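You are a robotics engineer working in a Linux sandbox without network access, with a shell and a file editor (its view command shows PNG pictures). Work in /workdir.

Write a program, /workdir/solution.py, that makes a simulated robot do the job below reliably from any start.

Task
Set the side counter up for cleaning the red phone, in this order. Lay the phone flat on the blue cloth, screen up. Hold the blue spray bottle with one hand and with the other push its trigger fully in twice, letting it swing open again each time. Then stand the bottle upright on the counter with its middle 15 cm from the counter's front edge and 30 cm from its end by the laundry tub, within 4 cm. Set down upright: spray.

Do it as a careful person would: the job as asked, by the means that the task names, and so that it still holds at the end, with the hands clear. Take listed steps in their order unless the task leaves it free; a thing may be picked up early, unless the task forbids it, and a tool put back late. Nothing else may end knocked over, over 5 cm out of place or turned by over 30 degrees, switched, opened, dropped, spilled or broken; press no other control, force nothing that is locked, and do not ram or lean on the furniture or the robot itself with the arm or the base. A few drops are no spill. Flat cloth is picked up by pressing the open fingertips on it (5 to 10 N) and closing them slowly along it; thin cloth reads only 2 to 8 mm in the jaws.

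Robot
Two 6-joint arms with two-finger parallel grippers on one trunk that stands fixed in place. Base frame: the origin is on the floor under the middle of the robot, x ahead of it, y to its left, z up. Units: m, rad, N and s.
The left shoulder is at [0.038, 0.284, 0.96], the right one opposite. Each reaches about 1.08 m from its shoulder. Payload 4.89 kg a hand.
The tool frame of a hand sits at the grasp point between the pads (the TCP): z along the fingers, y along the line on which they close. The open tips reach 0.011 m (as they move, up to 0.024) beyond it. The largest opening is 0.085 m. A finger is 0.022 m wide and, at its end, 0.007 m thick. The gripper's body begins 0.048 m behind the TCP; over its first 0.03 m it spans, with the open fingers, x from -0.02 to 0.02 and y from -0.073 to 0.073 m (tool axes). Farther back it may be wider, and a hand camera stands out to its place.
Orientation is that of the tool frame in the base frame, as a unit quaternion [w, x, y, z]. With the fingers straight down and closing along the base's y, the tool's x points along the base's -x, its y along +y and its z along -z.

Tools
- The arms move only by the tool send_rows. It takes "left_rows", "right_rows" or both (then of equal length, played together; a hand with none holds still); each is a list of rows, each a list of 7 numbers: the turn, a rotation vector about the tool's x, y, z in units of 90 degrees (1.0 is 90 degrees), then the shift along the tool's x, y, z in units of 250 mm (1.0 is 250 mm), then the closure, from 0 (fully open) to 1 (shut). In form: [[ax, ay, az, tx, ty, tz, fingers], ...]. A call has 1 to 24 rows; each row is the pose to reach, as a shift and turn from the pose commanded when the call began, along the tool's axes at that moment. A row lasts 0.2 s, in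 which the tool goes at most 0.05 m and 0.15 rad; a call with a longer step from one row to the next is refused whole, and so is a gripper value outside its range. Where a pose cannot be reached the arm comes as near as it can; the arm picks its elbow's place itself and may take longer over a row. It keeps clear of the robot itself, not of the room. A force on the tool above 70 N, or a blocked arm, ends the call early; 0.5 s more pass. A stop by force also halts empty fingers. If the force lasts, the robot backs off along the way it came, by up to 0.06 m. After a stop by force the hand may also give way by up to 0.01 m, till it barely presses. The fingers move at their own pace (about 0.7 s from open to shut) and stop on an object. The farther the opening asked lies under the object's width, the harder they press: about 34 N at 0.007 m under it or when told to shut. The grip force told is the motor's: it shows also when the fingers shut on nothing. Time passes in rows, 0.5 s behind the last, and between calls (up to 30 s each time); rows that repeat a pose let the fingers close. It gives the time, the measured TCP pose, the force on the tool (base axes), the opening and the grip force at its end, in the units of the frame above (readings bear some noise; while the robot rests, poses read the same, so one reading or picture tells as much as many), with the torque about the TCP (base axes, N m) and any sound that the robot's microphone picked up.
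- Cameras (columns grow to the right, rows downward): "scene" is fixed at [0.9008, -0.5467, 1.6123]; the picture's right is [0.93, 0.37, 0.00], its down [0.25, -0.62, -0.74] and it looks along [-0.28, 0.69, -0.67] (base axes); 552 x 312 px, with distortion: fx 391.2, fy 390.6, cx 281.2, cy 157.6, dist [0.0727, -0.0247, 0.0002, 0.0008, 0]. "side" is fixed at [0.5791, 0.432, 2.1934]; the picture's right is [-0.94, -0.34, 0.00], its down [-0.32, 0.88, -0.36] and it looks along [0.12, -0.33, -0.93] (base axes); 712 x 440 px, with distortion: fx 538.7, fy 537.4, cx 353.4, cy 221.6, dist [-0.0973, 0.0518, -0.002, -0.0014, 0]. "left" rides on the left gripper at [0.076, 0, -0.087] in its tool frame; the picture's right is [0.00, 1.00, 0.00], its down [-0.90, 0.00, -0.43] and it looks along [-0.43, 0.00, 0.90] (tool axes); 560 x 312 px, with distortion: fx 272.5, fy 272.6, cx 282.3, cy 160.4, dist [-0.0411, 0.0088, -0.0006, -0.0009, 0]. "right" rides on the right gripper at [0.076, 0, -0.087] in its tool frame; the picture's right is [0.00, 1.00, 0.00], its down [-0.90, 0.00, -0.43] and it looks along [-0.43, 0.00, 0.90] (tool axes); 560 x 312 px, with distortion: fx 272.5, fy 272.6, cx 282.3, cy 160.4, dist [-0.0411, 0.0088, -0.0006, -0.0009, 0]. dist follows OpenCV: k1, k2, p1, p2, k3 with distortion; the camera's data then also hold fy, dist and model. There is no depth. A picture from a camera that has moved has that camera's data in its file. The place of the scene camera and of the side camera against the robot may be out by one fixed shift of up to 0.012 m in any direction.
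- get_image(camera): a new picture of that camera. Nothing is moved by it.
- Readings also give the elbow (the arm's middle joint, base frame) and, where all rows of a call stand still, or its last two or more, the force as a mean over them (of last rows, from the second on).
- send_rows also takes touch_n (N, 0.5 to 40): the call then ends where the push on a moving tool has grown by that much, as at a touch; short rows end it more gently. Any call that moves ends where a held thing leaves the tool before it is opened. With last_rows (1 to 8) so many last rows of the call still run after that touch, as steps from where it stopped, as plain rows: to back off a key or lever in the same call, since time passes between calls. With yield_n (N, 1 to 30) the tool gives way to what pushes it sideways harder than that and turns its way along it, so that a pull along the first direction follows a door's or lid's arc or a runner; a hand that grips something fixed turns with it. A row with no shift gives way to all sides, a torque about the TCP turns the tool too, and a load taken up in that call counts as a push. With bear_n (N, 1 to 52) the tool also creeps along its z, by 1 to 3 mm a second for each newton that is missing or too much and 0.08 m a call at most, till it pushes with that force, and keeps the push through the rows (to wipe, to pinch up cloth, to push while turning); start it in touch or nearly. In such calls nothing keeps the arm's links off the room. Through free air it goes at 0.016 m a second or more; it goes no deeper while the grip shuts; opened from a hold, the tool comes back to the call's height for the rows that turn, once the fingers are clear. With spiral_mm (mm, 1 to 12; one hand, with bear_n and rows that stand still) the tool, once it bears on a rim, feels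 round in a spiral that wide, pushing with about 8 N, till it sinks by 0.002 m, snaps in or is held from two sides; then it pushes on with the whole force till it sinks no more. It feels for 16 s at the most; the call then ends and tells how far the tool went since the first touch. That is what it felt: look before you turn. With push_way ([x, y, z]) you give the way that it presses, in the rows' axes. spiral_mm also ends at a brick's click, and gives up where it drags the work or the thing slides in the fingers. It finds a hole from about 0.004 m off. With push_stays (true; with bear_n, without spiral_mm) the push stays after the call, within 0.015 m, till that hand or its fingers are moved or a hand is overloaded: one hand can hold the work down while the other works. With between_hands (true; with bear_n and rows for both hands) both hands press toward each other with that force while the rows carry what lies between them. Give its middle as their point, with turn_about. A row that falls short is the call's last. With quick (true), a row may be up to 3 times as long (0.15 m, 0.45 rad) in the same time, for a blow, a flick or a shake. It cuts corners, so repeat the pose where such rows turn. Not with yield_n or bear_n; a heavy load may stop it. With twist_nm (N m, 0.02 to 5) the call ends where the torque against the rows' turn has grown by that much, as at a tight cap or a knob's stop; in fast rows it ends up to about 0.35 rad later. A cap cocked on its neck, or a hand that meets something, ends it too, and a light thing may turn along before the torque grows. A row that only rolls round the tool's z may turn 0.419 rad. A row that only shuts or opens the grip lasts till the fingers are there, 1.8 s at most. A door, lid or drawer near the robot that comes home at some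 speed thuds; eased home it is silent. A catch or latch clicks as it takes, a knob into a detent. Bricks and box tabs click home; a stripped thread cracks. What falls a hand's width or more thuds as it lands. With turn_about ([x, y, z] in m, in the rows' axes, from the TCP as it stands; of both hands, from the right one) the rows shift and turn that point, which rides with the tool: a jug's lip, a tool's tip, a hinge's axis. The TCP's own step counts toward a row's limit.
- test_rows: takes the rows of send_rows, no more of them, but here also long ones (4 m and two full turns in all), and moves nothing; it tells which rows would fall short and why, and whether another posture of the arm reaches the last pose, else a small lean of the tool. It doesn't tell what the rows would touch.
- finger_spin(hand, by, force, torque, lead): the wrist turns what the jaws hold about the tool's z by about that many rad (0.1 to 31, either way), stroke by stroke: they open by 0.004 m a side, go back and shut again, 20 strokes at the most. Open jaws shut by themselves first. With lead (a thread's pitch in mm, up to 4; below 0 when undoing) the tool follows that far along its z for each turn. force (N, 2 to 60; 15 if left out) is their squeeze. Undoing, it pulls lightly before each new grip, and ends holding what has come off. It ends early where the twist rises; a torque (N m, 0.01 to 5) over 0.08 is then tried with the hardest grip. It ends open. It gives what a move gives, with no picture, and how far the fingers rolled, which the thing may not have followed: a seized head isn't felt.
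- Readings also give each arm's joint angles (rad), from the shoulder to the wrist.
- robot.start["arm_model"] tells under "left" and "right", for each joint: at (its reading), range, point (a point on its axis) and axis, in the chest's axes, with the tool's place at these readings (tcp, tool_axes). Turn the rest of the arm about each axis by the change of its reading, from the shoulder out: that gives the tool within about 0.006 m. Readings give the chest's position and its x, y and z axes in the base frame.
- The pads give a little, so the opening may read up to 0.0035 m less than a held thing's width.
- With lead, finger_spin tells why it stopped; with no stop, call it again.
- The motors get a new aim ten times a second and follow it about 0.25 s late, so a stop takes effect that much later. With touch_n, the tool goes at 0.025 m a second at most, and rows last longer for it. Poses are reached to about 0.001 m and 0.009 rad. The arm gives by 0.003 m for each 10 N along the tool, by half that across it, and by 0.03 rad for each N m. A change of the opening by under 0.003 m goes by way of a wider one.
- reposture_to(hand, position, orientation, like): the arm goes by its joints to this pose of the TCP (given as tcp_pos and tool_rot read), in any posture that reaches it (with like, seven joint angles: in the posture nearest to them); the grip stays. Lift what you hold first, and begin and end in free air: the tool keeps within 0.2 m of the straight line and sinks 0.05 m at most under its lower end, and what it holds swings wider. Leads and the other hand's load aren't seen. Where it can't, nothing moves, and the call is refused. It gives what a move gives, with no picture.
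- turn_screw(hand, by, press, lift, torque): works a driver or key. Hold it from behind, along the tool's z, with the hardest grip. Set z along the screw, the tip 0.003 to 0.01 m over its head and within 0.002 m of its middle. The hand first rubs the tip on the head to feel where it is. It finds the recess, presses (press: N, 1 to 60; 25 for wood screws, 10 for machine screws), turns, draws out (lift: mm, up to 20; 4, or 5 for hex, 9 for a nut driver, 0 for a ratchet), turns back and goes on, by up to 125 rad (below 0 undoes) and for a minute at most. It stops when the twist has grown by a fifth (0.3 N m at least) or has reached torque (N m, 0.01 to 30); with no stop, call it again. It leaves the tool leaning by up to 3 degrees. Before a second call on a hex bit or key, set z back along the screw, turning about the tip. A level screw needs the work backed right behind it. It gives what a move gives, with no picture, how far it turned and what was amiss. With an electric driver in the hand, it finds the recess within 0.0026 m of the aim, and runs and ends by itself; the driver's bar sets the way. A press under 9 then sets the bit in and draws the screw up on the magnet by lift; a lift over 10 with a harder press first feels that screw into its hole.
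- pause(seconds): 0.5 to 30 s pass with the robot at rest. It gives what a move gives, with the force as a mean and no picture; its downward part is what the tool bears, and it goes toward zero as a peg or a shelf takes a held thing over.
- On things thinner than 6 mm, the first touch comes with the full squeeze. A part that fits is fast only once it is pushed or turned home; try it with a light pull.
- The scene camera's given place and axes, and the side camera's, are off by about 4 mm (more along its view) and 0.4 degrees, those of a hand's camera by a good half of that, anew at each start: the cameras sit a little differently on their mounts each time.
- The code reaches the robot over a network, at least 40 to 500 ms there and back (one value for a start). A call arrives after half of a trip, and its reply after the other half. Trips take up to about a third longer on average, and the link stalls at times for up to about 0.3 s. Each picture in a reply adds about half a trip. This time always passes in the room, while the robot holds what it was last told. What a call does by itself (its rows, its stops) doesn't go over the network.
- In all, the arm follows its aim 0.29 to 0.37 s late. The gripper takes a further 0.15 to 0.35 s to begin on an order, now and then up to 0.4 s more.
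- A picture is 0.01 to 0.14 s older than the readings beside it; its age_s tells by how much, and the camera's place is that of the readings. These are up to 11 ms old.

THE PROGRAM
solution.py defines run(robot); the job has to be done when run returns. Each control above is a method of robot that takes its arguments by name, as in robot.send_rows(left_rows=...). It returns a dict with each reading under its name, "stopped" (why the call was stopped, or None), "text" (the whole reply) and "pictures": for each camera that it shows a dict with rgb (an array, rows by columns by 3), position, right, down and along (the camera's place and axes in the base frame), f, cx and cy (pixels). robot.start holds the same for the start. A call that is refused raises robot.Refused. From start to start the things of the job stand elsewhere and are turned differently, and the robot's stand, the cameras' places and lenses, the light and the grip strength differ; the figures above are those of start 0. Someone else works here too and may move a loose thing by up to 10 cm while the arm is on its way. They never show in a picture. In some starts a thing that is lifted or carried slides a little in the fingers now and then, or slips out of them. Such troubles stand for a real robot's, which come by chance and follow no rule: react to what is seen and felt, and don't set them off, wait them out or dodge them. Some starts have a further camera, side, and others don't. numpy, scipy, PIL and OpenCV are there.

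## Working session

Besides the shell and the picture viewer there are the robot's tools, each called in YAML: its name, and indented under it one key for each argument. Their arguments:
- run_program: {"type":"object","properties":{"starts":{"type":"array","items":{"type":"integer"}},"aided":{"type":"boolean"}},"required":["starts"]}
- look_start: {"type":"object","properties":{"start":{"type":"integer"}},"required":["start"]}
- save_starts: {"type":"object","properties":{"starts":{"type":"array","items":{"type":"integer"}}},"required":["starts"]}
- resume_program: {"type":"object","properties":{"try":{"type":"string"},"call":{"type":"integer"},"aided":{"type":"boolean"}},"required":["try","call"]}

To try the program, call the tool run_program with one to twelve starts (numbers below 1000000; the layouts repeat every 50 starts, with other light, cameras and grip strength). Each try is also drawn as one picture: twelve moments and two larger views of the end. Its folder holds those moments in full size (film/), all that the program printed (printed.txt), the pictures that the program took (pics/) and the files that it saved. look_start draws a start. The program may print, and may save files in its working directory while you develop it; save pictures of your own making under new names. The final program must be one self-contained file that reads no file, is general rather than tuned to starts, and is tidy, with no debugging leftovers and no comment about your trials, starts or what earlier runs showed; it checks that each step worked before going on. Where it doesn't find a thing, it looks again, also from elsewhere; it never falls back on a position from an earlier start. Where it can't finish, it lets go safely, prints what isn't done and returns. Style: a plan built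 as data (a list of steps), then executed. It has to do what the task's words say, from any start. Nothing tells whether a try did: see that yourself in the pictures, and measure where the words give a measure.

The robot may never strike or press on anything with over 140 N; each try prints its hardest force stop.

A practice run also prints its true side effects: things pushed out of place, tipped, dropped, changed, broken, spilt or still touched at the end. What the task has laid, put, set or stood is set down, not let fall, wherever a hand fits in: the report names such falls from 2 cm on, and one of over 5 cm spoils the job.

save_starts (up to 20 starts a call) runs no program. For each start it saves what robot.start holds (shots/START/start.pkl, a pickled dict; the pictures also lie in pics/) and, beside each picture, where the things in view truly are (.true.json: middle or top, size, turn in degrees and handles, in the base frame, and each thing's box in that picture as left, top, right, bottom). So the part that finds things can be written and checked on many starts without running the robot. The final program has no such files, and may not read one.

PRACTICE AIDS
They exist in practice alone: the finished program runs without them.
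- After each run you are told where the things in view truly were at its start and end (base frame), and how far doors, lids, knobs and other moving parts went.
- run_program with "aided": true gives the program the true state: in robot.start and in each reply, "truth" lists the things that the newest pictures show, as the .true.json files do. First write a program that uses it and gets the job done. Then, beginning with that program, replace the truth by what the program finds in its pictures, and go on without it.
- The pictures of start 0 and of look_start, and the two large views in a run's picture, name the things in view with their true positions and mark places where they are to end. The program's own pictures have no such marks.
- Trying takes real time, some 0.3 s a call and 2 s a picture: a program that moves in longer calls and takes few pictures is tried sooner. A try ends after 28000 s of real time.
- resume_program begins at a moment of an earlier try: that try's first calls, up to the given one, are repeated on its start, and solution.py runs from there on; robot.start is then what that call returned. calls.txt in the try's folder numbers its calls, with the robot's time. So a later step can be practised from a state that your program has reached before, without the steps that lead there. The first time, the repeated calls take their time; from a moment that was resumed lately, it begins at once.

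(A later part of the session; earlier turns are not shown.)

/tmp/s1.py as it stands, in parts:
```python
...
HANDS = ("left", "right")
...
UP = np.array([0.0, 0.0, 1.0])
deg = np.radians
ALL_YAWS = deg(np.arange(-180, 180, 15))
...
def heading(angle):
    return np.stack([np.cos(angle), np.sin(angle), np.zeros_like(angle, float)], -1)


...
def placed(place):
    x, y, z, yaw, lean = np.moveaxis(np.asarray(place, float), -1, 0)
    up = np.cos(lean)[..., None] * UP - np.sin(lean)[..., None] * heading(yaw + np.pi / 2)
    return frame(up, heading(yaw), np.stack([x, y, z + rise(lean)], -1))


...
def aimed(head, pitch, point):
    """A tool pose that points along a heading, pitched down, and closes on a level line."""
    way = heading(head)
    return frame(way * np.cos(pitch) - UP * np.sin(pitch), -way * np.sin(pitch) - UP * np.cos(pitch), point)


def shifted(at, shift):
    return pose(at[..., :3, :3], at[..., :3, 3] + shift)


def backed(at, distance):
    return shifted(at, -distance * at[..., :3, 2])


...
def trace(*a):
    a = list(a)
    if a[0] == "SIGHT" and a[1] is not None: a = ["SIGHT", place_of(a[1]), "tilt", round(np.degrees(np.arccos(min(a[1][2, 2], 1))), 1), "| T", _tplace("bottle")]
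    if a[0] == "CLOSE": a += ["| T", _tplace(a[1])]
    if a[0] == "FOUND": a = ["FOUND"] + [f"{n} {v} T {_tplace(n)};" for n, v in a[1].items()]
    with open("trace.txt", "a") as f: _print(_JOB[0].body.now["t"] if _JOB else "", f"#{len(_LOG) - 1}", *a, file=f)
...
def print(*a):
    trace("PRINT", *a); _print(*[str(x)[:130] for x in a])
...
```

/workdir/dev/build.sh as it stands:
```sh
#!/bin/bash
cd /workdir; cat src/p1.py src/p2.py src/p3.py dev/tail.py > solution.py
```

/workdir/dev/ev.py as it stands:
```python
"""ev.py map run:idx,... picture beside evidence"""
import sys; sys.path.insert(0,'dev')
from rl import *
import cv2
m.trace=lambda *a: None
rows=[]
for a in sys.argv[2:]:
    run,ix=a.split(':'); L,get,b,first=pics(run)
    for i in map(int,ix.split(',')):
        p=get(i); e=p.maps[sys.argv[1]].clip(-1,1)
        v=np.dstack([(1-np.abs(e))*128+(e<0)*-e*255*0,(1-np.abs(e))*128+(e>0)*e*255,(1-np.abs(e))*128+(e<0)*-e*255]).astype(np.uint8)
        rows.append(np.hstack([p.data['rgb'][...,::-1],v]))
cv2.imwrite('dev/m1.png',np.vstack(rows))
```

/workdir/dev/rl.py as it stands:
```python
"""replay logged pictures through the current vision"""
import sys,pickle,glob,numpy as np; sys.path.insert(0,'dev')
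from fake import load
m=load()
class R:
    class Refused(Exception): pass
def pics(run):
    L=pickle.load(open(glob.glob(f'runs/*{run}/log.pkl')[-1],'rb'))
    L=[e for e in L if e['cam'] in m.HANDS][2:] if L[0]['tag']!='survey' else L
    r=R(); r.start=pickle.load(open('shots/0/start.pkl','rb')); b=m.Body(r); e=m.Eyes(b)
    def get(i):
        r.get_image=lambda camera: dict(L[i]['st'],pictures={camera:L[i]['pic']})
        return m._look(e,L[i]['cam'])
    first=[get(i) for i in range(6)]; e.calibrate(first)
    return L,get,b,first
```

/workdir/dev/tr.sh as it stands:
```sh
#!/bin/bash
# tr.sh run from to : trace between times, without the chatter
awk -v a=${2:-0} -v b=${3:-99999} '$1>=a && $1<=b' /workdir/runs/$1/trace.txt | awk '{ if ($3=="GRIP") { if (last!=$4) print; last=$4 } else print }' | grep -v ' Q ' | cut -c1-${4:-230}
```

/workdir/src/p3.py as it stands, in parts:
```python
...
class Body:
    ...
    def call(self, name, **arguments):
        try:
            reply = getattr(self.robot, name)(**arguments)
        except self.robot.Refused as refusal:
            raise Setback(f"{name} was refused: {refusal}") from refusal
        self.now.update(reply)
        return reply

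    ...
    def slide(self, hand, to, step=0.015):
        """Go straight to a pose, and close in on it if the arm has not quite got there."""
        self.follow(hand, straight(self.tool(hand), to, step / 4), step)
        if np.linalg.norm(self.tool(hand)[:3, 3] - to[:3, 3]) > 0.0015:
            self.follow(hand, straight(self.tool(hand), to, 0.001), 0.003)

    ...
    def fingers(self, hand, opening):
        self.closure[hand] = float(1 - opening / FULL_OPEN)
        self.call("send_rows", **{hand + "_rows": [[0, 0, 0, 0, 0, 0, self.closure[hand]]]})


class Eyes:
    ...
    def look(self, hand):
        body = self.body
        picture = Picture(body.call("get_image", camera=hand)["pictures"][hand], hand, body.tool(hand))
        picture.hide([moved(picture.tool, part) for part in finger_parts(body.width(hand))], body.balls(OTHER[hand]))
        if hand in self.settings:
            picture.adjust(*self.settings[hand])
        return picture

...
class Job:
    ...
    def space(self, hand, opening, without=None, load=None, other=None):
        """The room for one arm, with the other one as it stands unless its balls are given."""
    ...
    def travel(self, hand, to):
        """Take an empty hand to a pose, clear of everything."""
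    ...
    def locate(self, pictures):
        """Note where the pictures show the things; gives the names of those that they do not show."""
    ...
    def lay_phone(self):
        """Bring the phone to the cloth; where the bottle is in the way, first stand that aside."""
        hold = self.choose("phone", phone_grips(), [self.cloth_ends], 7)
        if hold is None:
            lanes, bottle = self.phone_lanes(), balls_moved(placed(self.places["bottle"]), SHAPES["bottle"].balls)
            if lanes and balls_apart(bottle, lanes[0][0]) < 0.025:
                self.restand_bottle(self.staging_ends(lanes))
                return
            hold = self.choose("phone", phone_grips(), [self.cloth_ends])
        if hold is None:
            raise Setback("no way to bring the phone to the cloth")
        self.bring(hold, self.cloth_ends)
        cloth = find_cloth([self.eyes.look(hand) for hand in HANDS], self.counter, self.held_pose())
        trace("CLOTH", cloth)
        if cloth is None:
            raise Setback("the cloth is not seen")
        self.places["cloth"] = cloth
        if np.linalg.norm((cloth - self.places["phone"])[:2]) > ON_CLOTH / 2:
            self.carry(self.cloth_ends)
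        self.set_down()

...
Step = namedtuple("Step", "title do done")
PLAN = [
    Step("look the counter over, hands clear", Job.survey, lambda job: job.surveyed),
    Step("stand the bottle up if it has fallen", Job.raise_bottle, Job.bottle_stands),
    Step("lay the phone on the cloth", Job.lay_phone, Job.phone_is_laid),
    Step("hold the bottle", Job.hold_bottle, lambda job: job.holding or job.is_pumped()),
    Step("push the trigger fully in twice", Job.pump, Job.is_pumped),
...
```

```bash
cd /workdir && export OMP_NUM_THREADS=1 OPENBLAS_NUM_THREADS=1 && sed -i 's/\[self.cloth_ends\], 7)/[self.cloth_ends], 4.5)/' src/p3.py && dev/build.sh && cp solution.py /tmp/s1.py && cat > dev/knock.py <<'EOF'

# ---- development only: knock the bottle over once the phone is laid
_knocked = []
def _knock(job):
    _knocked.append(1)
    B = placed(job.places["bottle"]); b = job.places["bottle"]; best = []
    for side in (1, -1):
        way = side * B[:3, 1]; head = b[:3] + 0.25 * way
        if head[0] < 0.63 or head[1] > job.counter[1, 3] - 0.17 or np.linalg.norm((head - job.places["cloth"][:3])[:2]) < 0.14: continue
        for hand in HANDS:
            sp = job.space(hand, 0.0, "bottle")
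            for h in ALL_YAWS:
                for p in deg([20, 40, 60, 80]):
                    if heading(h) @ way < -0.3 and p < 1.3: continue
                    a = backed(aimed(h, p, b[:3] + 0.205 * UP - 0.06 * way), 0.01); c = shifted(a, 0.145 * way)
                    cost = job.space(hand, 0.0).cost(a) + sp.cost(c) + sp.cost(backed(c, 0.1)) + 3 * (side == KNOCK_SIDE)
                    best.append((float(cost), hand, a, c))
    if not best: print("no knock"); return
    cost, hand, a, c = min(best, key=lambda t: t[0]); trace("KNOCK", cost, hand)
    if not np.isfinite(cost): print("no knock"); return
    job.body.fingers(hand, 0); job.travel(hand, a); job.body.slide(hand, c, 0.012); job.body.call("pause", seconds=2)
    job.body.slide(hand, backed(c, 0.1)); job.surveyed = False
    job.locate([job.eyes.look(h) for h in HANDS])
KNOCK_SIDE = 1
PLAN.insert(3, Step("KNOCK", _knock, lambda job: bool(_knocked)))
EOF
(time timeout 550 python dev/fake.py rand 1000 1024 /tmp/s1.py) 2>&1 | cut -c1-270
```

```text
0 1000 12s ph [ 0.72 -0.17  0.18] bo [0.75 0.18 0.32 1.66] r:bottle28 p65 h-90 r:phone73 p90 h0 r:bottle33 p30 h0 | br5.99 pr0.02 br0.09 
1 1001 19s ph [ 0.72 -0.17 -2.66] bo [ 0.83 -0.02 -2.18  1.66] r:bottle28 p80 h-90 r:phone73 p90 h180 r:bottle33 p40 h0 | br6.06 pr0.01 br0.3 
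2 1002 12s ph [ 0.72 -0.12 -1.02] bo [ 0.9   0.1  -0.84  1.66] l:bottle28 p80 h-90 r:phone73 p90 h180 r:bottle33 p30 h0 | bl5.77 pr0.13 br0.23 
3 1003 13s ph [ 0.72 -0.17  1.58] bo [ 0.89  0.07 -2.42 -0.87] r:bottle24 p13 h180 r:phone73 p90 h180 l:bottle33 p50 h0 | br4.37 pr0.0 bl0.37 
4 1004 11s ph [ 0.72 -0.12  1.76] bo [ 0.92  0.23  1.6  -1.66] l:bottle28 p65 h90 r:phone73 p90 h180 l:bottle33 p50 h0 | bl6.29 pr0.02 bl0.36 
5 1005 10s ph [ 0.72 -0.17  2.79] bo [ 0.84  0.1  -0.33 -1.66] l:bottle28 p85 h90 r:phone73 p90 h180 l:bottle33 p50 h-0 | bl6.52 pr0.02 bl0.31 
6 1006 25s ph [ 0.72 -0.17  1.88] bo [ 0.79  0.19 -3.02 -1.66] r:bottle28 p65 h90 r:phone73 p90 h180 l:bottle33 p50 h-0 | br5.95 pr0.01 bl0.22 
7 1007 20s ph [ 0.72 -0.17  0.56] bo [0.88 0.1  1.94 0.7 ] l:bottle28 p45 h-90 r:phone73 p90 h-0 r:bottle33 p30 h-0 | bl4.06 pr0.01 br0.12 
8 1008 22s ph [ 0.72 -0.17 -1.55] bo [ 0.76  0.02 -2.85  1.66] l:bottle28 p80 h-90 r:phone73 p90 h180 r:bottle33 p30 h0 | bl5.74 pr0.0 br0.23 
9 1009 19s ph [ 0.72 -0.17  2.71] bo [ 0.86  0.03 -1.39 -0.78] l:bottle28 p44 h45 r:phone73 p90 h-180 l:bottle33 p50 h-0 | bl2.56 pr0.02 bl0.39 
10 1010 20s ph [ 0.72 -0.17  2.19] bo [ 0.78  0.12 -2.61  1.66] l:bottle28 p80 h-90 r:phone73 p90 h180 r:bottle33 p30 h0 | bl5.76 pr0.02 br0.12 
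11 1011 17s ph [ 0.72 -0.22 -1.58] bo [ 0.71  0.08 -0.76 -1.66] l:bottle28 p80 h90 r:phone73 p90 h-180 l:bottle33 p50 h-0 | bl5.55 pr0.0 bl0.26 
12 1012 19s ph [ 0.72 -0.17 -1.2 ] bo [0.71 0.2  1.2  1.66] l:bottle28 p85 h-90 r:phone73 p90 h180 r:bottle33 p30 h0 | bl5.9 pr0.02 br0.19 
13 1013 20s ph [ 0.72 -0.17  0.67] bo [0.88 0.25 1.58 0.7 ] l:bottle28 p37 h-60 r:phone73 p90 h0 r:bottle33 p30 h-0 | bl3.59 pr0.02 br0.09 
/workdir/dev/fake.py:65: RuntimeWarning: invalid value encountered in arcsin
  s.hold=(h,n,np.linalg.inv(T)@s.P[n]); w=ww; z=s.hold[2][2,:3]; s.picks.append(f'{h[0]}:{n}{ww*1000:.0f} p{np.degrees(np.arcsin(-T[2,2])):.0f} h{np.degrees(np.arctan2(z[1],z[0])):.0f}'); break
14 1014 21s ph [ 0.72 -0.12  0.07] bo [0.88 0.19 0.53 0.96] r:bottle33 p22 h0 r:phone73 p90 h0 r:bottle33 p30 h-0 | br0.79 pr0.01 br0.12 
15 1015 16s ph [ 0.72 -0.17 -2.95] bo [ 0.76  0.16 -1.18 -1.66] l:bottle28 p85 h90 r:phone73 pnan h180 l:bottle33 p50 h-0 | bl6.21 pr0.01 bl0.31 
16 1016 16s ph [ 0.72 -0.17 -1.64] bo [ 0.77  0.2   3.06 -1.66] r:bottle28 p80 h90 r:phone73 p90 h-180 l:bottle33 p50 h0 | br5.75 pr0.01 bl0.24 
17 1017 32s ph [ 0.72 -0.17 -1.24] bo [ 0.87  0.05  1.92 -1.66] l:bottle28 p65 h90 r:phone73 p90 h-180 l:bottle33 p50 h-0 | bl6.08 pr0.01 bl0.32 
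18 1018 18s ph [ 0.72 -0.22  0.18] bo [ 0.75  0.08 -0.1   1.66] r:bottle28 p80 h-90 r:phone73 p90 h-0 r:bottle33 p40 h-0 | br5.8 pr0.02 br0.19 
19 1019 15s ph [ 0.72 -0.22 -1.81] bo [ 0.74 -0.07  0.04 -1.66] l:bottle28 p80 h90 r:phone73 p90 h180 l:bottle33 p50 h-0 | bl5.76 pr0.0 bl0.26 
0 1020 22s ph [ 0.72 -0.17 -2.58] bo [ 0.89  0.14  1.46 -1.66] l:bottle28 p65 h90 r:phone73 p90 h180 l:bottle33 p50 h-0 | bl6.17 pr0.01 bl0.36 
1 1021 10s ph [ 0.72 -0.17  1.14] bo [ 0.83 -0.02 -0.09 -1.66] l:bottle28 p65 h90 r:phone73 p90 h180 l:bottle33 p50 h0 | bl5.77 pr0.02 bl0.36 
2 1022 11s ph [ 0.72 -0.12  0.09] bo [ 0.87  0.11 -2.27  1.66] l:bottle28 p80 h-90 r:phone73 pnan h0 r:bottle33 p30 h0 | bl5.9 pr0.02 br0.21 
3 1023 10s ph [ 0.72 -0.17  2.03] bo [0.7  0.03 1.27 1.66] r:bottle28 p74 h-75 r:phone73 p90 h0 r:bottle33 p40 h-0 | br6.87 pr0.14 br0.3 

real	3m27.630s
user	6m44.994s
sys	0m3.531s
```

```bash
cd /workdir && dev/build.sh && cat dev/knock.py >> solution.py
```

```text
(no output)
```

run_program:
  starts: [8,9,12,14]
  aided: true

```text
start 8: the program ran to its end; ended at 360 s after 169 calls; force stops 0; side effects: screen spray tipped; picture: runs/009_start8/film.png
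truly, at the start (base frame, m): red phone middle [0.705, 0.115, 0.9], turned -28.0 degrees; screen cloth middle [0.722, -0.166, 0.897]; alcohol spray middle [0.831, -0.01, 1.008], turned -109.0 degrees; alcohol spray trigger middle [0.841, 0.019, 1.076], turned to -0.0 degrees (shut 0.0, open 20.0); side counter top [0.78, 0.13, 0.896], turned 0.0 degrees; antistatic brush middle [0.7, -0.42, 0.903], turned 20.0 degrees
truly, at the end (base frame, m): red phone middle [0.709, -0.174, 0.901], turned -29.0 degrees; screen cloth middle [0.721, -0.167, 0.896]; alcohol spray middle [0.879, -0.145, 0.919], turned 88.0 degrees; alcohol spray trigger middle [0.945, -0.178, 0.913], turned to -0.0 degrees (shut 0.0, open 20.0); side counter top [0.78, 0.13, 0.896], turned 0.0 degrees
truly, parts that move: alcohol spray trigger turns from 0 (shut) to 20 (open) degrees: -0 at the start, -0 to -0 on the way, -0 at the end; supply cupboard drawer slides from 0 (shut) to 475 (open) mm: 0 at the start, 0 to 0 on the way, 0 at the end; third third parts cabinet drawer slides from 0 (shut) to 125 (open) mm: 0 at the start, 0 to 0 on the way, 0 at the end; third second parts cabinet drawer slides from 0 (shut) to 125 (open) mm: 0 at the start, 0 to 0 on the way, 0 at the end; bottom third parts cabinet drawer slides from 0 (shut) to 125 (open) mm: 0 at the start, 0 to 0 on the way, 0 at the end; second third parts cabinet drawer slides from 0 (shut) to 125 (open) mm: 0 at the start, 0 to 0 on the way, 0 at the end; bottom second parts cabinet drawer slides from 0 (shut) to 125 (open) mm: 0 at the start, 0 to 0 on the way, 0 at the end; second second parts cabinet drawer slides from 0 (shut) to 125 (open) mm: 0 at the start, 0 to 0 on the way, 0 at the end
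stand the bottle up if it has fallen: no way to take the bottle
stand the bottle up if it has fallen: no way to take the bottle
stand the bottle up if it has fallen: no way to take the bottle
stand the bottle up if it has fallen: no way to take the bottle
stand the bottle up if it has fallen: no way to take the bottle
stand the bottle up if it has fallen: no way to take the bottle
stand the bottle up if it has fallen: no way to take the bottle
stand the bottle up if it has fallen: no way to take the bottle
stand the bottle up if it has fallen: no way to take the bottle
stand the bottle up if it has fallen: no way to take the bottle
stand the bottle up if it has fallen: no way to take the bottle
stand the bottle up if it has fallen: no way to take the bottle
stand the bottle up if it has fallen: no way to take the bottle
stand the bottle up if it has fallen: no way to take the bottle
Not done: stand the bottle up if it has fallen; hold the bottle; push the trigger fully in twice; stand the bottle in its place

start 9: the program ran to its end; ended at 411 s after 209 calls; force stops 0; side effects: screen spray tipped; picture: runs/009_start9/film.png
truly, at the start (base frame, m): red phone middle [0.682, 0.091, 0.9], turned 51.0 degrees; screen cloth middle [0.722, -0.166, 0.897]; alcohol spray middle [0.946, 0.06, 1.008], turned -155.0 degrees; alcohol spray trigger middle [0.973, 0.073, 1.076], turned to -0.0 degrees (shut 0.0, open 20.0); side counter top [0.78, 0.13, 0.896], turned 0.0 degrees; antistatic brush middle [0.7, -0.42, 0.903], turned 20.0 degrees; measuring jug middle [0.917, 0.42, 0.968], turned 90.0 degrees
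truly, at the end (base frame, m): red phone middle [0.721, -0.163, 0.901], turned 50.0 degrees; screen cloth middle [0.723, -0.166, 0.896]; alcohol spray middle [0.958, -0.076, 0.918], turned -165.0 degrees; alcohol spray trigger middle [1.005, -0.133, 0.912], turned to -0.0 degrees (shut 0.0, open 20.0); side counter top [0.78, 0.13, 0.896], turned 0.0 degrees
truly, parts that move: alcohol spray trigger turns from 0 (shut) to 20 (open) degrees: -0 at the start, -0 to -0 on the way, -0 at the end; supply cupboard drawer slides from 0 (shut) to 475 (open) mm: 0 at the start, 0 to 0 on the way, 0 at the end; third third parts cabinet drawer slides from 0 (shut) to 125 (open) mm: 0 at the start, 0 to 0 on the way, 0 at the end; bottom third parts cabinet drawer slides from 0 (shut) to 125 (open) mm: 0 at the start, 0 to 0 on the way, 0 at the end; third second parts cabinet drawer slides from 0 (shut) to 125 (open) mm: 0 at the start, 0 to 0 on the way, 0 at the end; second third parts cabinet drawer slides from 0 (shut) to 125 (open) mm: 0 at the start, 0 to 0 on the way, 0 at the end; bottom second parts cabinet drawer slides from 0 (shut) to 125 (open) mm: 0 at the start, 0 to 0 on the way, 0 at the end; second second parts cabinet drawer slides from 0 (shut) to 125 (open) mm: 0 at the start, 0 to 0 on the way, 0 at the end
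lay the phone on the cloth: the phone is not properly between the fingers
lay the phone on the cloth: the phone is not where it was
stand the bottle up if it has fallen: no way to take the bottle
stand the bottle up if it has fallen: no way to take the bottle
stand the bottle up if it has fallen: no way to take the bottle
stand the bottle up if it has fallen: no way to take the bottle
stand the bottle up if it has fallen: no way to take the bottle
stand the bottle up if it has fallen: no way to take the bottle
stand the bottle up if it has fallen: no way to take the bottle
stand the bottle up if it has fallen: no way to take the bottle
stand the bottle up if it has fallen: no way to take the bottle
stand the bottle up if it has fallen: no way to take the bottle
stand the bottle up if it has fallen: no way to take the bottle
stand the bottle up if it has fallen: no way to take the bottle
Not done: stand the bottle up if it has fallen; hold the bottle; push the trigger fully in twice; stand the bottle in its place

start 12: the program ran to its end; ended at 438 s after 224 calls; force stops 0; side effects: screen spray tipped; picture: runs/009_start12/film.png
truly, at the start (base frame, m): red phone middle [0.72, 0.112, 0.9], turned -162.0 degrees; screen cloth middle [0.722, -0.166, 0.897]; alcohol spray middle [0.852, 0.043, 1.008], turned 170.0 degrees; alcohol spray trigger middle [0.883, 0.037, 1.076], turned to -0.0 degrees (shut 0.0, open 20.0); side counter top [0.78, 0.13, 0.896], turned 0.0 degrees; measuring jug middle [0.826, 0.42, 0.968], turned 90.0 degrees; antistatic brush middle [0.7, -0.42, 0.903], turned 20.0 degrees
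truly, at the end (base frame, m): red phone middle [0.718, -0.165, 0.901], turned -158.0 degrees; screen cloth middle [0.722, -0.166, 0.896]; alcohol spray middle [0.886, 0.227, 0.918], turned -164.0 degrees; alcohol spray trigger middle [0.896, 0.3, 0.912], turned to -0.0 degrees (shut 0.0, open 20.0); side counter top [0.78, 0.13, 0.896], turned 0.0 degrees
truly, parts that move: alcohol spray trigger turns from 0 (shut) to 20 (open) degrees: -0 at the start, -0 to -0 on the way, -0 at the end; supply cupboard drawer slides from 0 (shut) to 475 (open) mm: 0 at the start, 0 to 0 on the way, 0 at the end; third second parts cabinet drawer slides from 0 (shut) to 125 (open) mm: 0 at the start, 0 to 0 on the way, 0 at the end; third third parts cabinet drawer slides from 0 (shut) to 125 (open) mm: 0 at the start, 0 to 0 on the way, 0 at the end; bottom second parts cabinet drawer slides from 0 (shut) to 125 (open) mm: 0 at the start, 0 to 0 on the way, 0 at the end; bottom third parts cabinet drawer slides from 0 (shut) to 125 (open) mm: 0 at the start, 0 to 0 on the way, 0 at the end; second second parts cabinet drawer slides from 0 (shut) to 125 (open) mm: 0 at the start, 0 to 0 on the way, 0 at the end; second third parts cabinet drawer slides from 0 (shut) to 125 (open) mm: 0 at the start, 0 to 0 on the way, 0 at the end
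look the counter over, hands clear: not seen: bottle
look the counter over, hands clear: not seen: bottle
look the counter over, hands clear: not seen: bottle
look the counter over, hands clear: not seen: bottle
look the counter over, hands clear: not seen: bottle
look the counter over, hands clear: not seen: bottle
look the counter over, hands clear: not seen: bottle
look the counter over, hands clear: not seen: bottle
look the counter over, hands clear: not seen: bottle
look the counter over, hands clear: not seen: bottle
look the counter over, hands clear: not seen: bottle
look the counter over, hands clear: not seen: bottle
look the counter over, hands clear: not seen: bottle
look the counter over, hands clear: not seen: bottle
Not done: hold the bottle; push the trigger fully in twice; stand the bottle in its place

start 14: the program ran to its end; ended at 399 s after 171 calls; force stops 0; side effects: screen spray tipped; picture: runs/009_start14/film.png
truly, at the start (base frame, m): red phone middle [0.689, 0.211, 0.9], turned 48.0 degrees; screen cloth middle [0.722, -0.116, 0.897]; alcohol spray middle [0.84, -0.009, 1.008], turned 101.0 degrees; alcohol spray trigger middle [0.846, -0.039, 1.076], turned to -0.0 degrees (shut 0.0, open 20.0); side counter top [0.78, 0.18, 0.896], turned 0.0 degrees; antistatic brush middle [0.7, -0.37, 0.903], turned 20.0 degrees
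truly, at the end (base frame, m): red phone middle [0.722, -0.115, 0.901], turned 51.0 degrees; screen cloth middle [0.722, -0.116, 0.896]; alcohol spray middle [0.896, 0.02, 0.918], turned 98.0 degrees; alcohol spray trigger middle [0.968, -0.001, 0.912], turned to -0.0 degrees (shut 0.0, open 20.0); side counter top [0.78, 0.18, 0.896], turned 0.0 degrees
truly, parts that move: alcohol spray trigger turns from 0 (shut) to 20 (open) degrees: -0 at the start, -0 to -0 on the way, -0 at the end; supply cupboard drawer slides from 0 (shut) to 475 (open) mm: 0 at the start, 0 to 0 on the way, 0 at the end; third second parts cabinet drawer slides from 0 (shut) to 125 (open) mm: 0 at the start, 0 to 0 on the way, 0 at the end; bottom second parts cabinet drawer slides from 0 (shut) to 125 (open) mm: 0 at the start, 0 to 0 on the way, 0 at the end; second second parts cabinet drawer slides from 0 (shut) to 125 (open) mm: 0 at the start, 0 to 0 on the way, 0 at the end; third left parts cabinet drawer slides from 0 (shut) to 125 (open) mm: 0 at the start, 0 to 0 on the way, 0 at the end; third third parts cabinet drawer slides from 0 (shut) to 125 (open) mm: 0 at the start, 0 to 0 on the way, 0 at the end; bottom left parts cabinet drawer slides from 0 (shut) to 125 (open) mm: 0 at the start, 0 to 0 on the way, 0 at the end
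stand the bottle up if it has fallen: no way to take the bottle
stand the bottle up if it has fallen: no way to take the bottle
stand the bottle up if it has fallen: no way to take the bottle
stand the bottle up if it has fallen: no way to take the bottle
stand the bottle up if it has fallen: no way to take the bottle
stand the bottle up if it has fallen: no way to take the bottle
stand the bottle up if it has fallen: no way to take the bottle
stand the bottle up if it has fallen: no way to take the bottle
stand the bottle up if it has fallen: no way to take the bottle
stand the bottle up if it has fallen: no way to take the bottle
stand the bottle up if it has fallen: no way to take the bottle
stand the bottle up if it has fallen: no way to take the bottle
stand the bottle up if it has fallen: no way to take the bottle
stand the bottle up if it has fallen: no way to take the bottle
Not done: stand the bottle up if it has fallen; hold the bottle; push the trigger fully in twice; stand the bottle in its place
```

```bash
cd /workdir && for r in 8 9 12 14; do echo == $r; grep -n -A14 KNOCK runs/009_start$r/trace.txt | sed -n '2,15p' | cut -c1-200; done; dev/tr.sh 009_start9 0 110 200
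```

```text
== 8
44:93.2 #15 KNOCK 0.5869268847591855 right
45-118.5 #17 Q ('bottle', -0.58, -0.76, 533, 693)
46-118.5 #17 Q ('bottle', 0.69, 0.8, 295, 2333)
47-118.5 #17 Q ('phone', 0.85, 0.75)
48-118.5 #17 Q ('cloth', 0.8, 0.31)
49-118.5 #17 FOUND bottle None T [ 0.768 -0.133  0.899 -1.595 -1.671]; phone [ 0.706 -0.166  0.896  1.073  0.   ] T [ 0.709 -0.174  0.897  1.065  0.   ]; cloth [ 0.718 -0.163  0.896 -1.466  0.   ] T [
50-118.5 #17 STEP look the counter over, hands clear
51-137.4 #21 Q ('bottle', -1.0, -0.51, 593, 111)
52-137.4 #21 Q ('bottle', 0.95, 0.66, 1159, 1476)
53-137.4 #21 Q ('phone', 0.83, 0.86)
54-137.4 #21 Q ('cloth', 0.86, 0.48)
55-137.4 #21 FOUND bottle [ 0.764 -0.132  0.897 -1.601 -1.662] T [ 0.768 -0.133  0.899 -1.595 -1.671]; phone [ 0.708 -0.171  0.896  1.06   0.   ] T [ 0.709 -0.174  0.897  1.065  0.   ]; cloth [ 0.719 
56-137.4 #21 STEP stand the bottle up if it has fallen
57-137.4 #21 PRINT stand the bottle up if it has fallen: no way to take the bottle
== 9
89:183.1 #34 KNOCK 0.9036484165888986 left
90-208.9 #36 Q ('bottle', -1.0, 0.0, 7, 0)
91-208.9 #36 Q ('bottle', 0.93, 0.58, 468, 385)
92-208.9 #36 Q ('phone', 0.86, 0.87)
93-208.9 #36 Q ('cloth', 0.92, 0.52)
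94-208.9 #36 FOUND bottle [0.898 0.011 0.922 0.149 1.549] T [0.92  0.03  0.897 0.263 1.651]; phone [ 0.721 -0.166  0.896 -0.703  0.   ] T [ 0.721 -0.163  0.897  2.443  0.   ]; cloth [ 0.722 -0.169  0.
95-208.9 #36 STEP look the counter over, hands clear
96-226.8 #40 Q ('bottle', -1.0, -0.77, 557, 101)
97-226.8 #40 Q ('bottle', 0.92, 0.87, 1408, 1579)
98-226.8 #40 Q ('phone', 0.8, 0.86)
99-226.8 #40 Q ('cloth', 0.84, 0.53)
100-226.8 #40 FOUND bottle [0.921 0.027 0.895 0.27  1.66 ] T [0.92  0.03  0.897 0.263 1.651]; phone [ 0.721 -0.162  0.896 -0.716  0.   ] T [ 0.721 -0.163  0.897  2.443  0.   ]; cloth [ 0.72  -0.166  0
101-226.8 #40 STEP stand the bottle up if it has fallen
102-226.8 #40 PRINT stand the bottle up if it has fallen: no way to take the bottle
== 12
44:100.9 #15 KNOCK 3.607700395495734 left
45-130.8 #17 Q ('bottle', 0.0, 0.0, 0, 0)
46-130.8 #17 Q ('bottle', 0.57, 0.19, 341, 299)
47-130.8 #17 Q ('phone', 0.8, 0.81)
48-130.8 #17 Q ('cloth', 0.93, 0.53)
49-130.8 #17 FOUND bottle None T [ 0.909  0.117  0.897  0.287 -1.652]; phone [ 0.718 -0.164  0.896 -1.2    0.   ] T [ 0.718 -0.165  0.897 -1.187  0.   ]; cloth [ 0.722 -0.166  0.896 -1.462  0.   ] T [
50-130.8 #17 STEP look the counter over, hands clear
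51-152.4 #21 Q ('bottle', -1.0, -0.11, 584, 121)
52-152.4 #21 Q ('bottle', 0.42, -1.0, 1866, 1867)
53-152.4 #21 Q ('phone', 0.83, 0.93)
54-152.4 #21 Q ('cloth', 0.9, 0.59)
55-152.4 #21 FOUND bottle None T [ 0.909  0.117  0.897  0.287 -1.652]; phone [ 0.717 -0.162  0.896 -1.2    0.   ] T [ 0.718 -0.165  0.897 -1.187  0.   ]; cloth [ 0.72  -0.165  0.896 -1.462  0.   ] T [
56-152.4 #21 PRINT look the counter over, hands clear: not seen: bottle
57-152.4 #21 STEP look the counter over, hands clear
== 14
45:101.6 #15 KNOCK 3.587462682041733 right
46-126.5 #17 Q ('bottle', -0.09, -0.53, 608, 768)
47-126.5 #17 Q ('bottle', 0.81, 0.83, 193, 746)
48-126.5 #17 Q ('phone', 0.86, 0.8)
49-126.5 #17 Q ('cloth', 0.86, 0.5)
50-126.5 #17 FOUND bottle None T [ 0.784  0.014  0.897 -1.433 -1.652]; phone [ 0.72  -0.111  0.896 -0.681  0.   ] T [ 0.722 -0.115  0.897  2.461  0.   ]; cloth [ 0.721 -0.113  0.896 -1.466  0.   ] T [
51-126.5 #17 STEP look the counter over, hands clear
52-150.0 #21 Q ('bottle', -1.0, -0.04, 634, 539)
53-150.0 #21 Q ('bottle', 0.92, 0.67, 1069, 1363)
54-150.0 #21 Q ('phone', 0.85, 0.96)
55-150.0 #21 Q ('cloth', 0.86, 0.58)
56-150.0 #21 FOUND bottle [ 0.783  0.013  0.899 -1.425 -1.66 ] T [ 0.784  0.014  0.897 -1.433 -1.652]; phone [ 0.721 -0.113  0.896 -0.681  0.   ] T [ 0.722 -0.115  0.897  2.461  0.   ]; cloth [ 0.721 
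57-150.0 #21 STEP stand the bottle up if it has fallen
58-150.0 #21 PRINT stand the bottle up if it has fallen: no way to take the bottle
0.0 #-1 STEP look the counter over, hands clear
12.1 #5 FOUND bottle [0.939 0.055 0.893 0.422 0.   ] T [0.937 0.056 0.896 0.436 0.   ]; phone [ 0.681  0.091  0.893 -0.677  0.   ] T [0.682 0.091 0.896 2.461 0.   ]; cloth [ 0.722 -0.167  0.893 -1.462
12.1 #5 STEP lay the phone on the cloth
12.1 #5 CHOSE phone right 0.26
32.8 #6 CLOSE phone [ 0.684  0.091  0.893 -0.677  0.   ] | T [0.682 0.091 0.896 2.461 0.   ]
34.6 #7 CLOSE phone [ 0.684  0.09   0.893 -0.677  0.   ] | T [0.682 0.091 0.896 2.461 0.   ]
36.3 #8 CLOSE phone [ 0.685  0.089  0.893 -0.677  0.   ] | T [0.682 0.091 0.896 2.461 0.   ]
40.0 #8 TOUCH 0.8959
41.2 #9 CLOSE phone [ 0.684  0.09   0.896 -0.677  0.   ] | T [0.682 0.091 0.896 2.461 0.   ]
45.5 #9 GRIP 0.0728
48.7 #9 LOAD 0.5
48.7 #9 GRIP 0.0002
48.7 #9 PRINT lay the phone on the cloth: the phone is not properly between the fingers
54.8 #11 FOUND bottle [0.932 0.059 0.897 0.385 0.   ] T [0.937 0.056 0.896 0.436 0.   ]; phone [ 0.685  0.093  0.896 -0.677  0.   ] T [0.684 0.092 0.896 2.461 0.   ]; cloth [ 0.718 -0.162  0.896 -1.46
54.8 #11 STEP look the counter over, hands clear
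73.3 #15 FOUND bottle [0.939 0.055 0.894 0.442 0.   ] T [0.937 0.056 0.896 0.436 0.   ]; phone [ 0.682  0.092  0.896 -0.703  0.   ] T [0.684 0.092 0.896 2.461 0.   ]; cloth [ 0.721 -0.166  0.896 -1.46
73.3 #15 STEP lay the phone on the cloth
73.3 #15 CHOSE phone right 0.27
84.7 #16 CLOSE phone [ 0.686  0.092  0.896 -0.69   0.   ] | T [0.684 0.092 0.896 2.461 0.   ]
87.6 #17 CLOSE phone [ 0.687  0.091  0.896 -0.69   0.   ] | T [0.684 0.092 0.896 2.461 0.   ]
89.1 #18 CLOSE phone None | T [0.684 0.092 0.896 2.461 0.   ]
89.1 #18 PRINT lay the phone on the cloth: the phone is not where it was
94.7 #20 FOUND bottle [0.931 0.06  0.898 0.385 0.   ] T [0.937 0.056 0.896 0.436 0.   ]; phone [ 0.685  0.093  0.896 -0.677  0.   ] T [0.684 0.092 0.896 2.461 0.   ]; cloth [ 0.718 -0.162  0.896 -1.46
94.7 #20 STEP look the counter over, hands clear
```

```bash
cd /workdir && export OMP_NUM_THREADS=1 OPENBLAS_NUM_THREADS=1 && grep -h "Q ('phone'" runs/00[679]*/trace.txt | awk '{print $5}' | sort -n | head -20 | tr '\n' ' '; grep -n "#1[678] " runs/009_start9/trace.txt | head; python dev/ev.py phone 009_start9:8,17,18
```

```text
-0.52, -0.5, -0.16, 0.45, 0.56, 0.65, 0.65, 0.67, 0.68, 0.68, 0.69, 0.69, 0.7, 0.71, 0.71, 0.71, 0.71, 0.71, 0.72, 0.72, 41:84.7 #16 Q ('phone', 0.88, 0.92)
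42:84.7 #16 CLOSE phone [ 0.686  0.092  0.896 -0.69   0.   ] | T [0.684 0.092 0.896 2.461 0.   ]
43:87.6 #17 Q ('phone', 0.69, 0.87)
44:87.6 #17 CLOSE phone [ 0.687  0.091  0.896 -0.69   0.   ] | T [0.684 0.092 0.896 2.461 0.   ]
45:89.1 #18 Q ('phone', 0.45, 0.85)
46:89.1 #18 CLOSE phone None | T [0.684 0.092 0.896 2.461 0.   ]
47:89.1 #18 PRINT lay the phone on the cloth: the phone is not where it was
```

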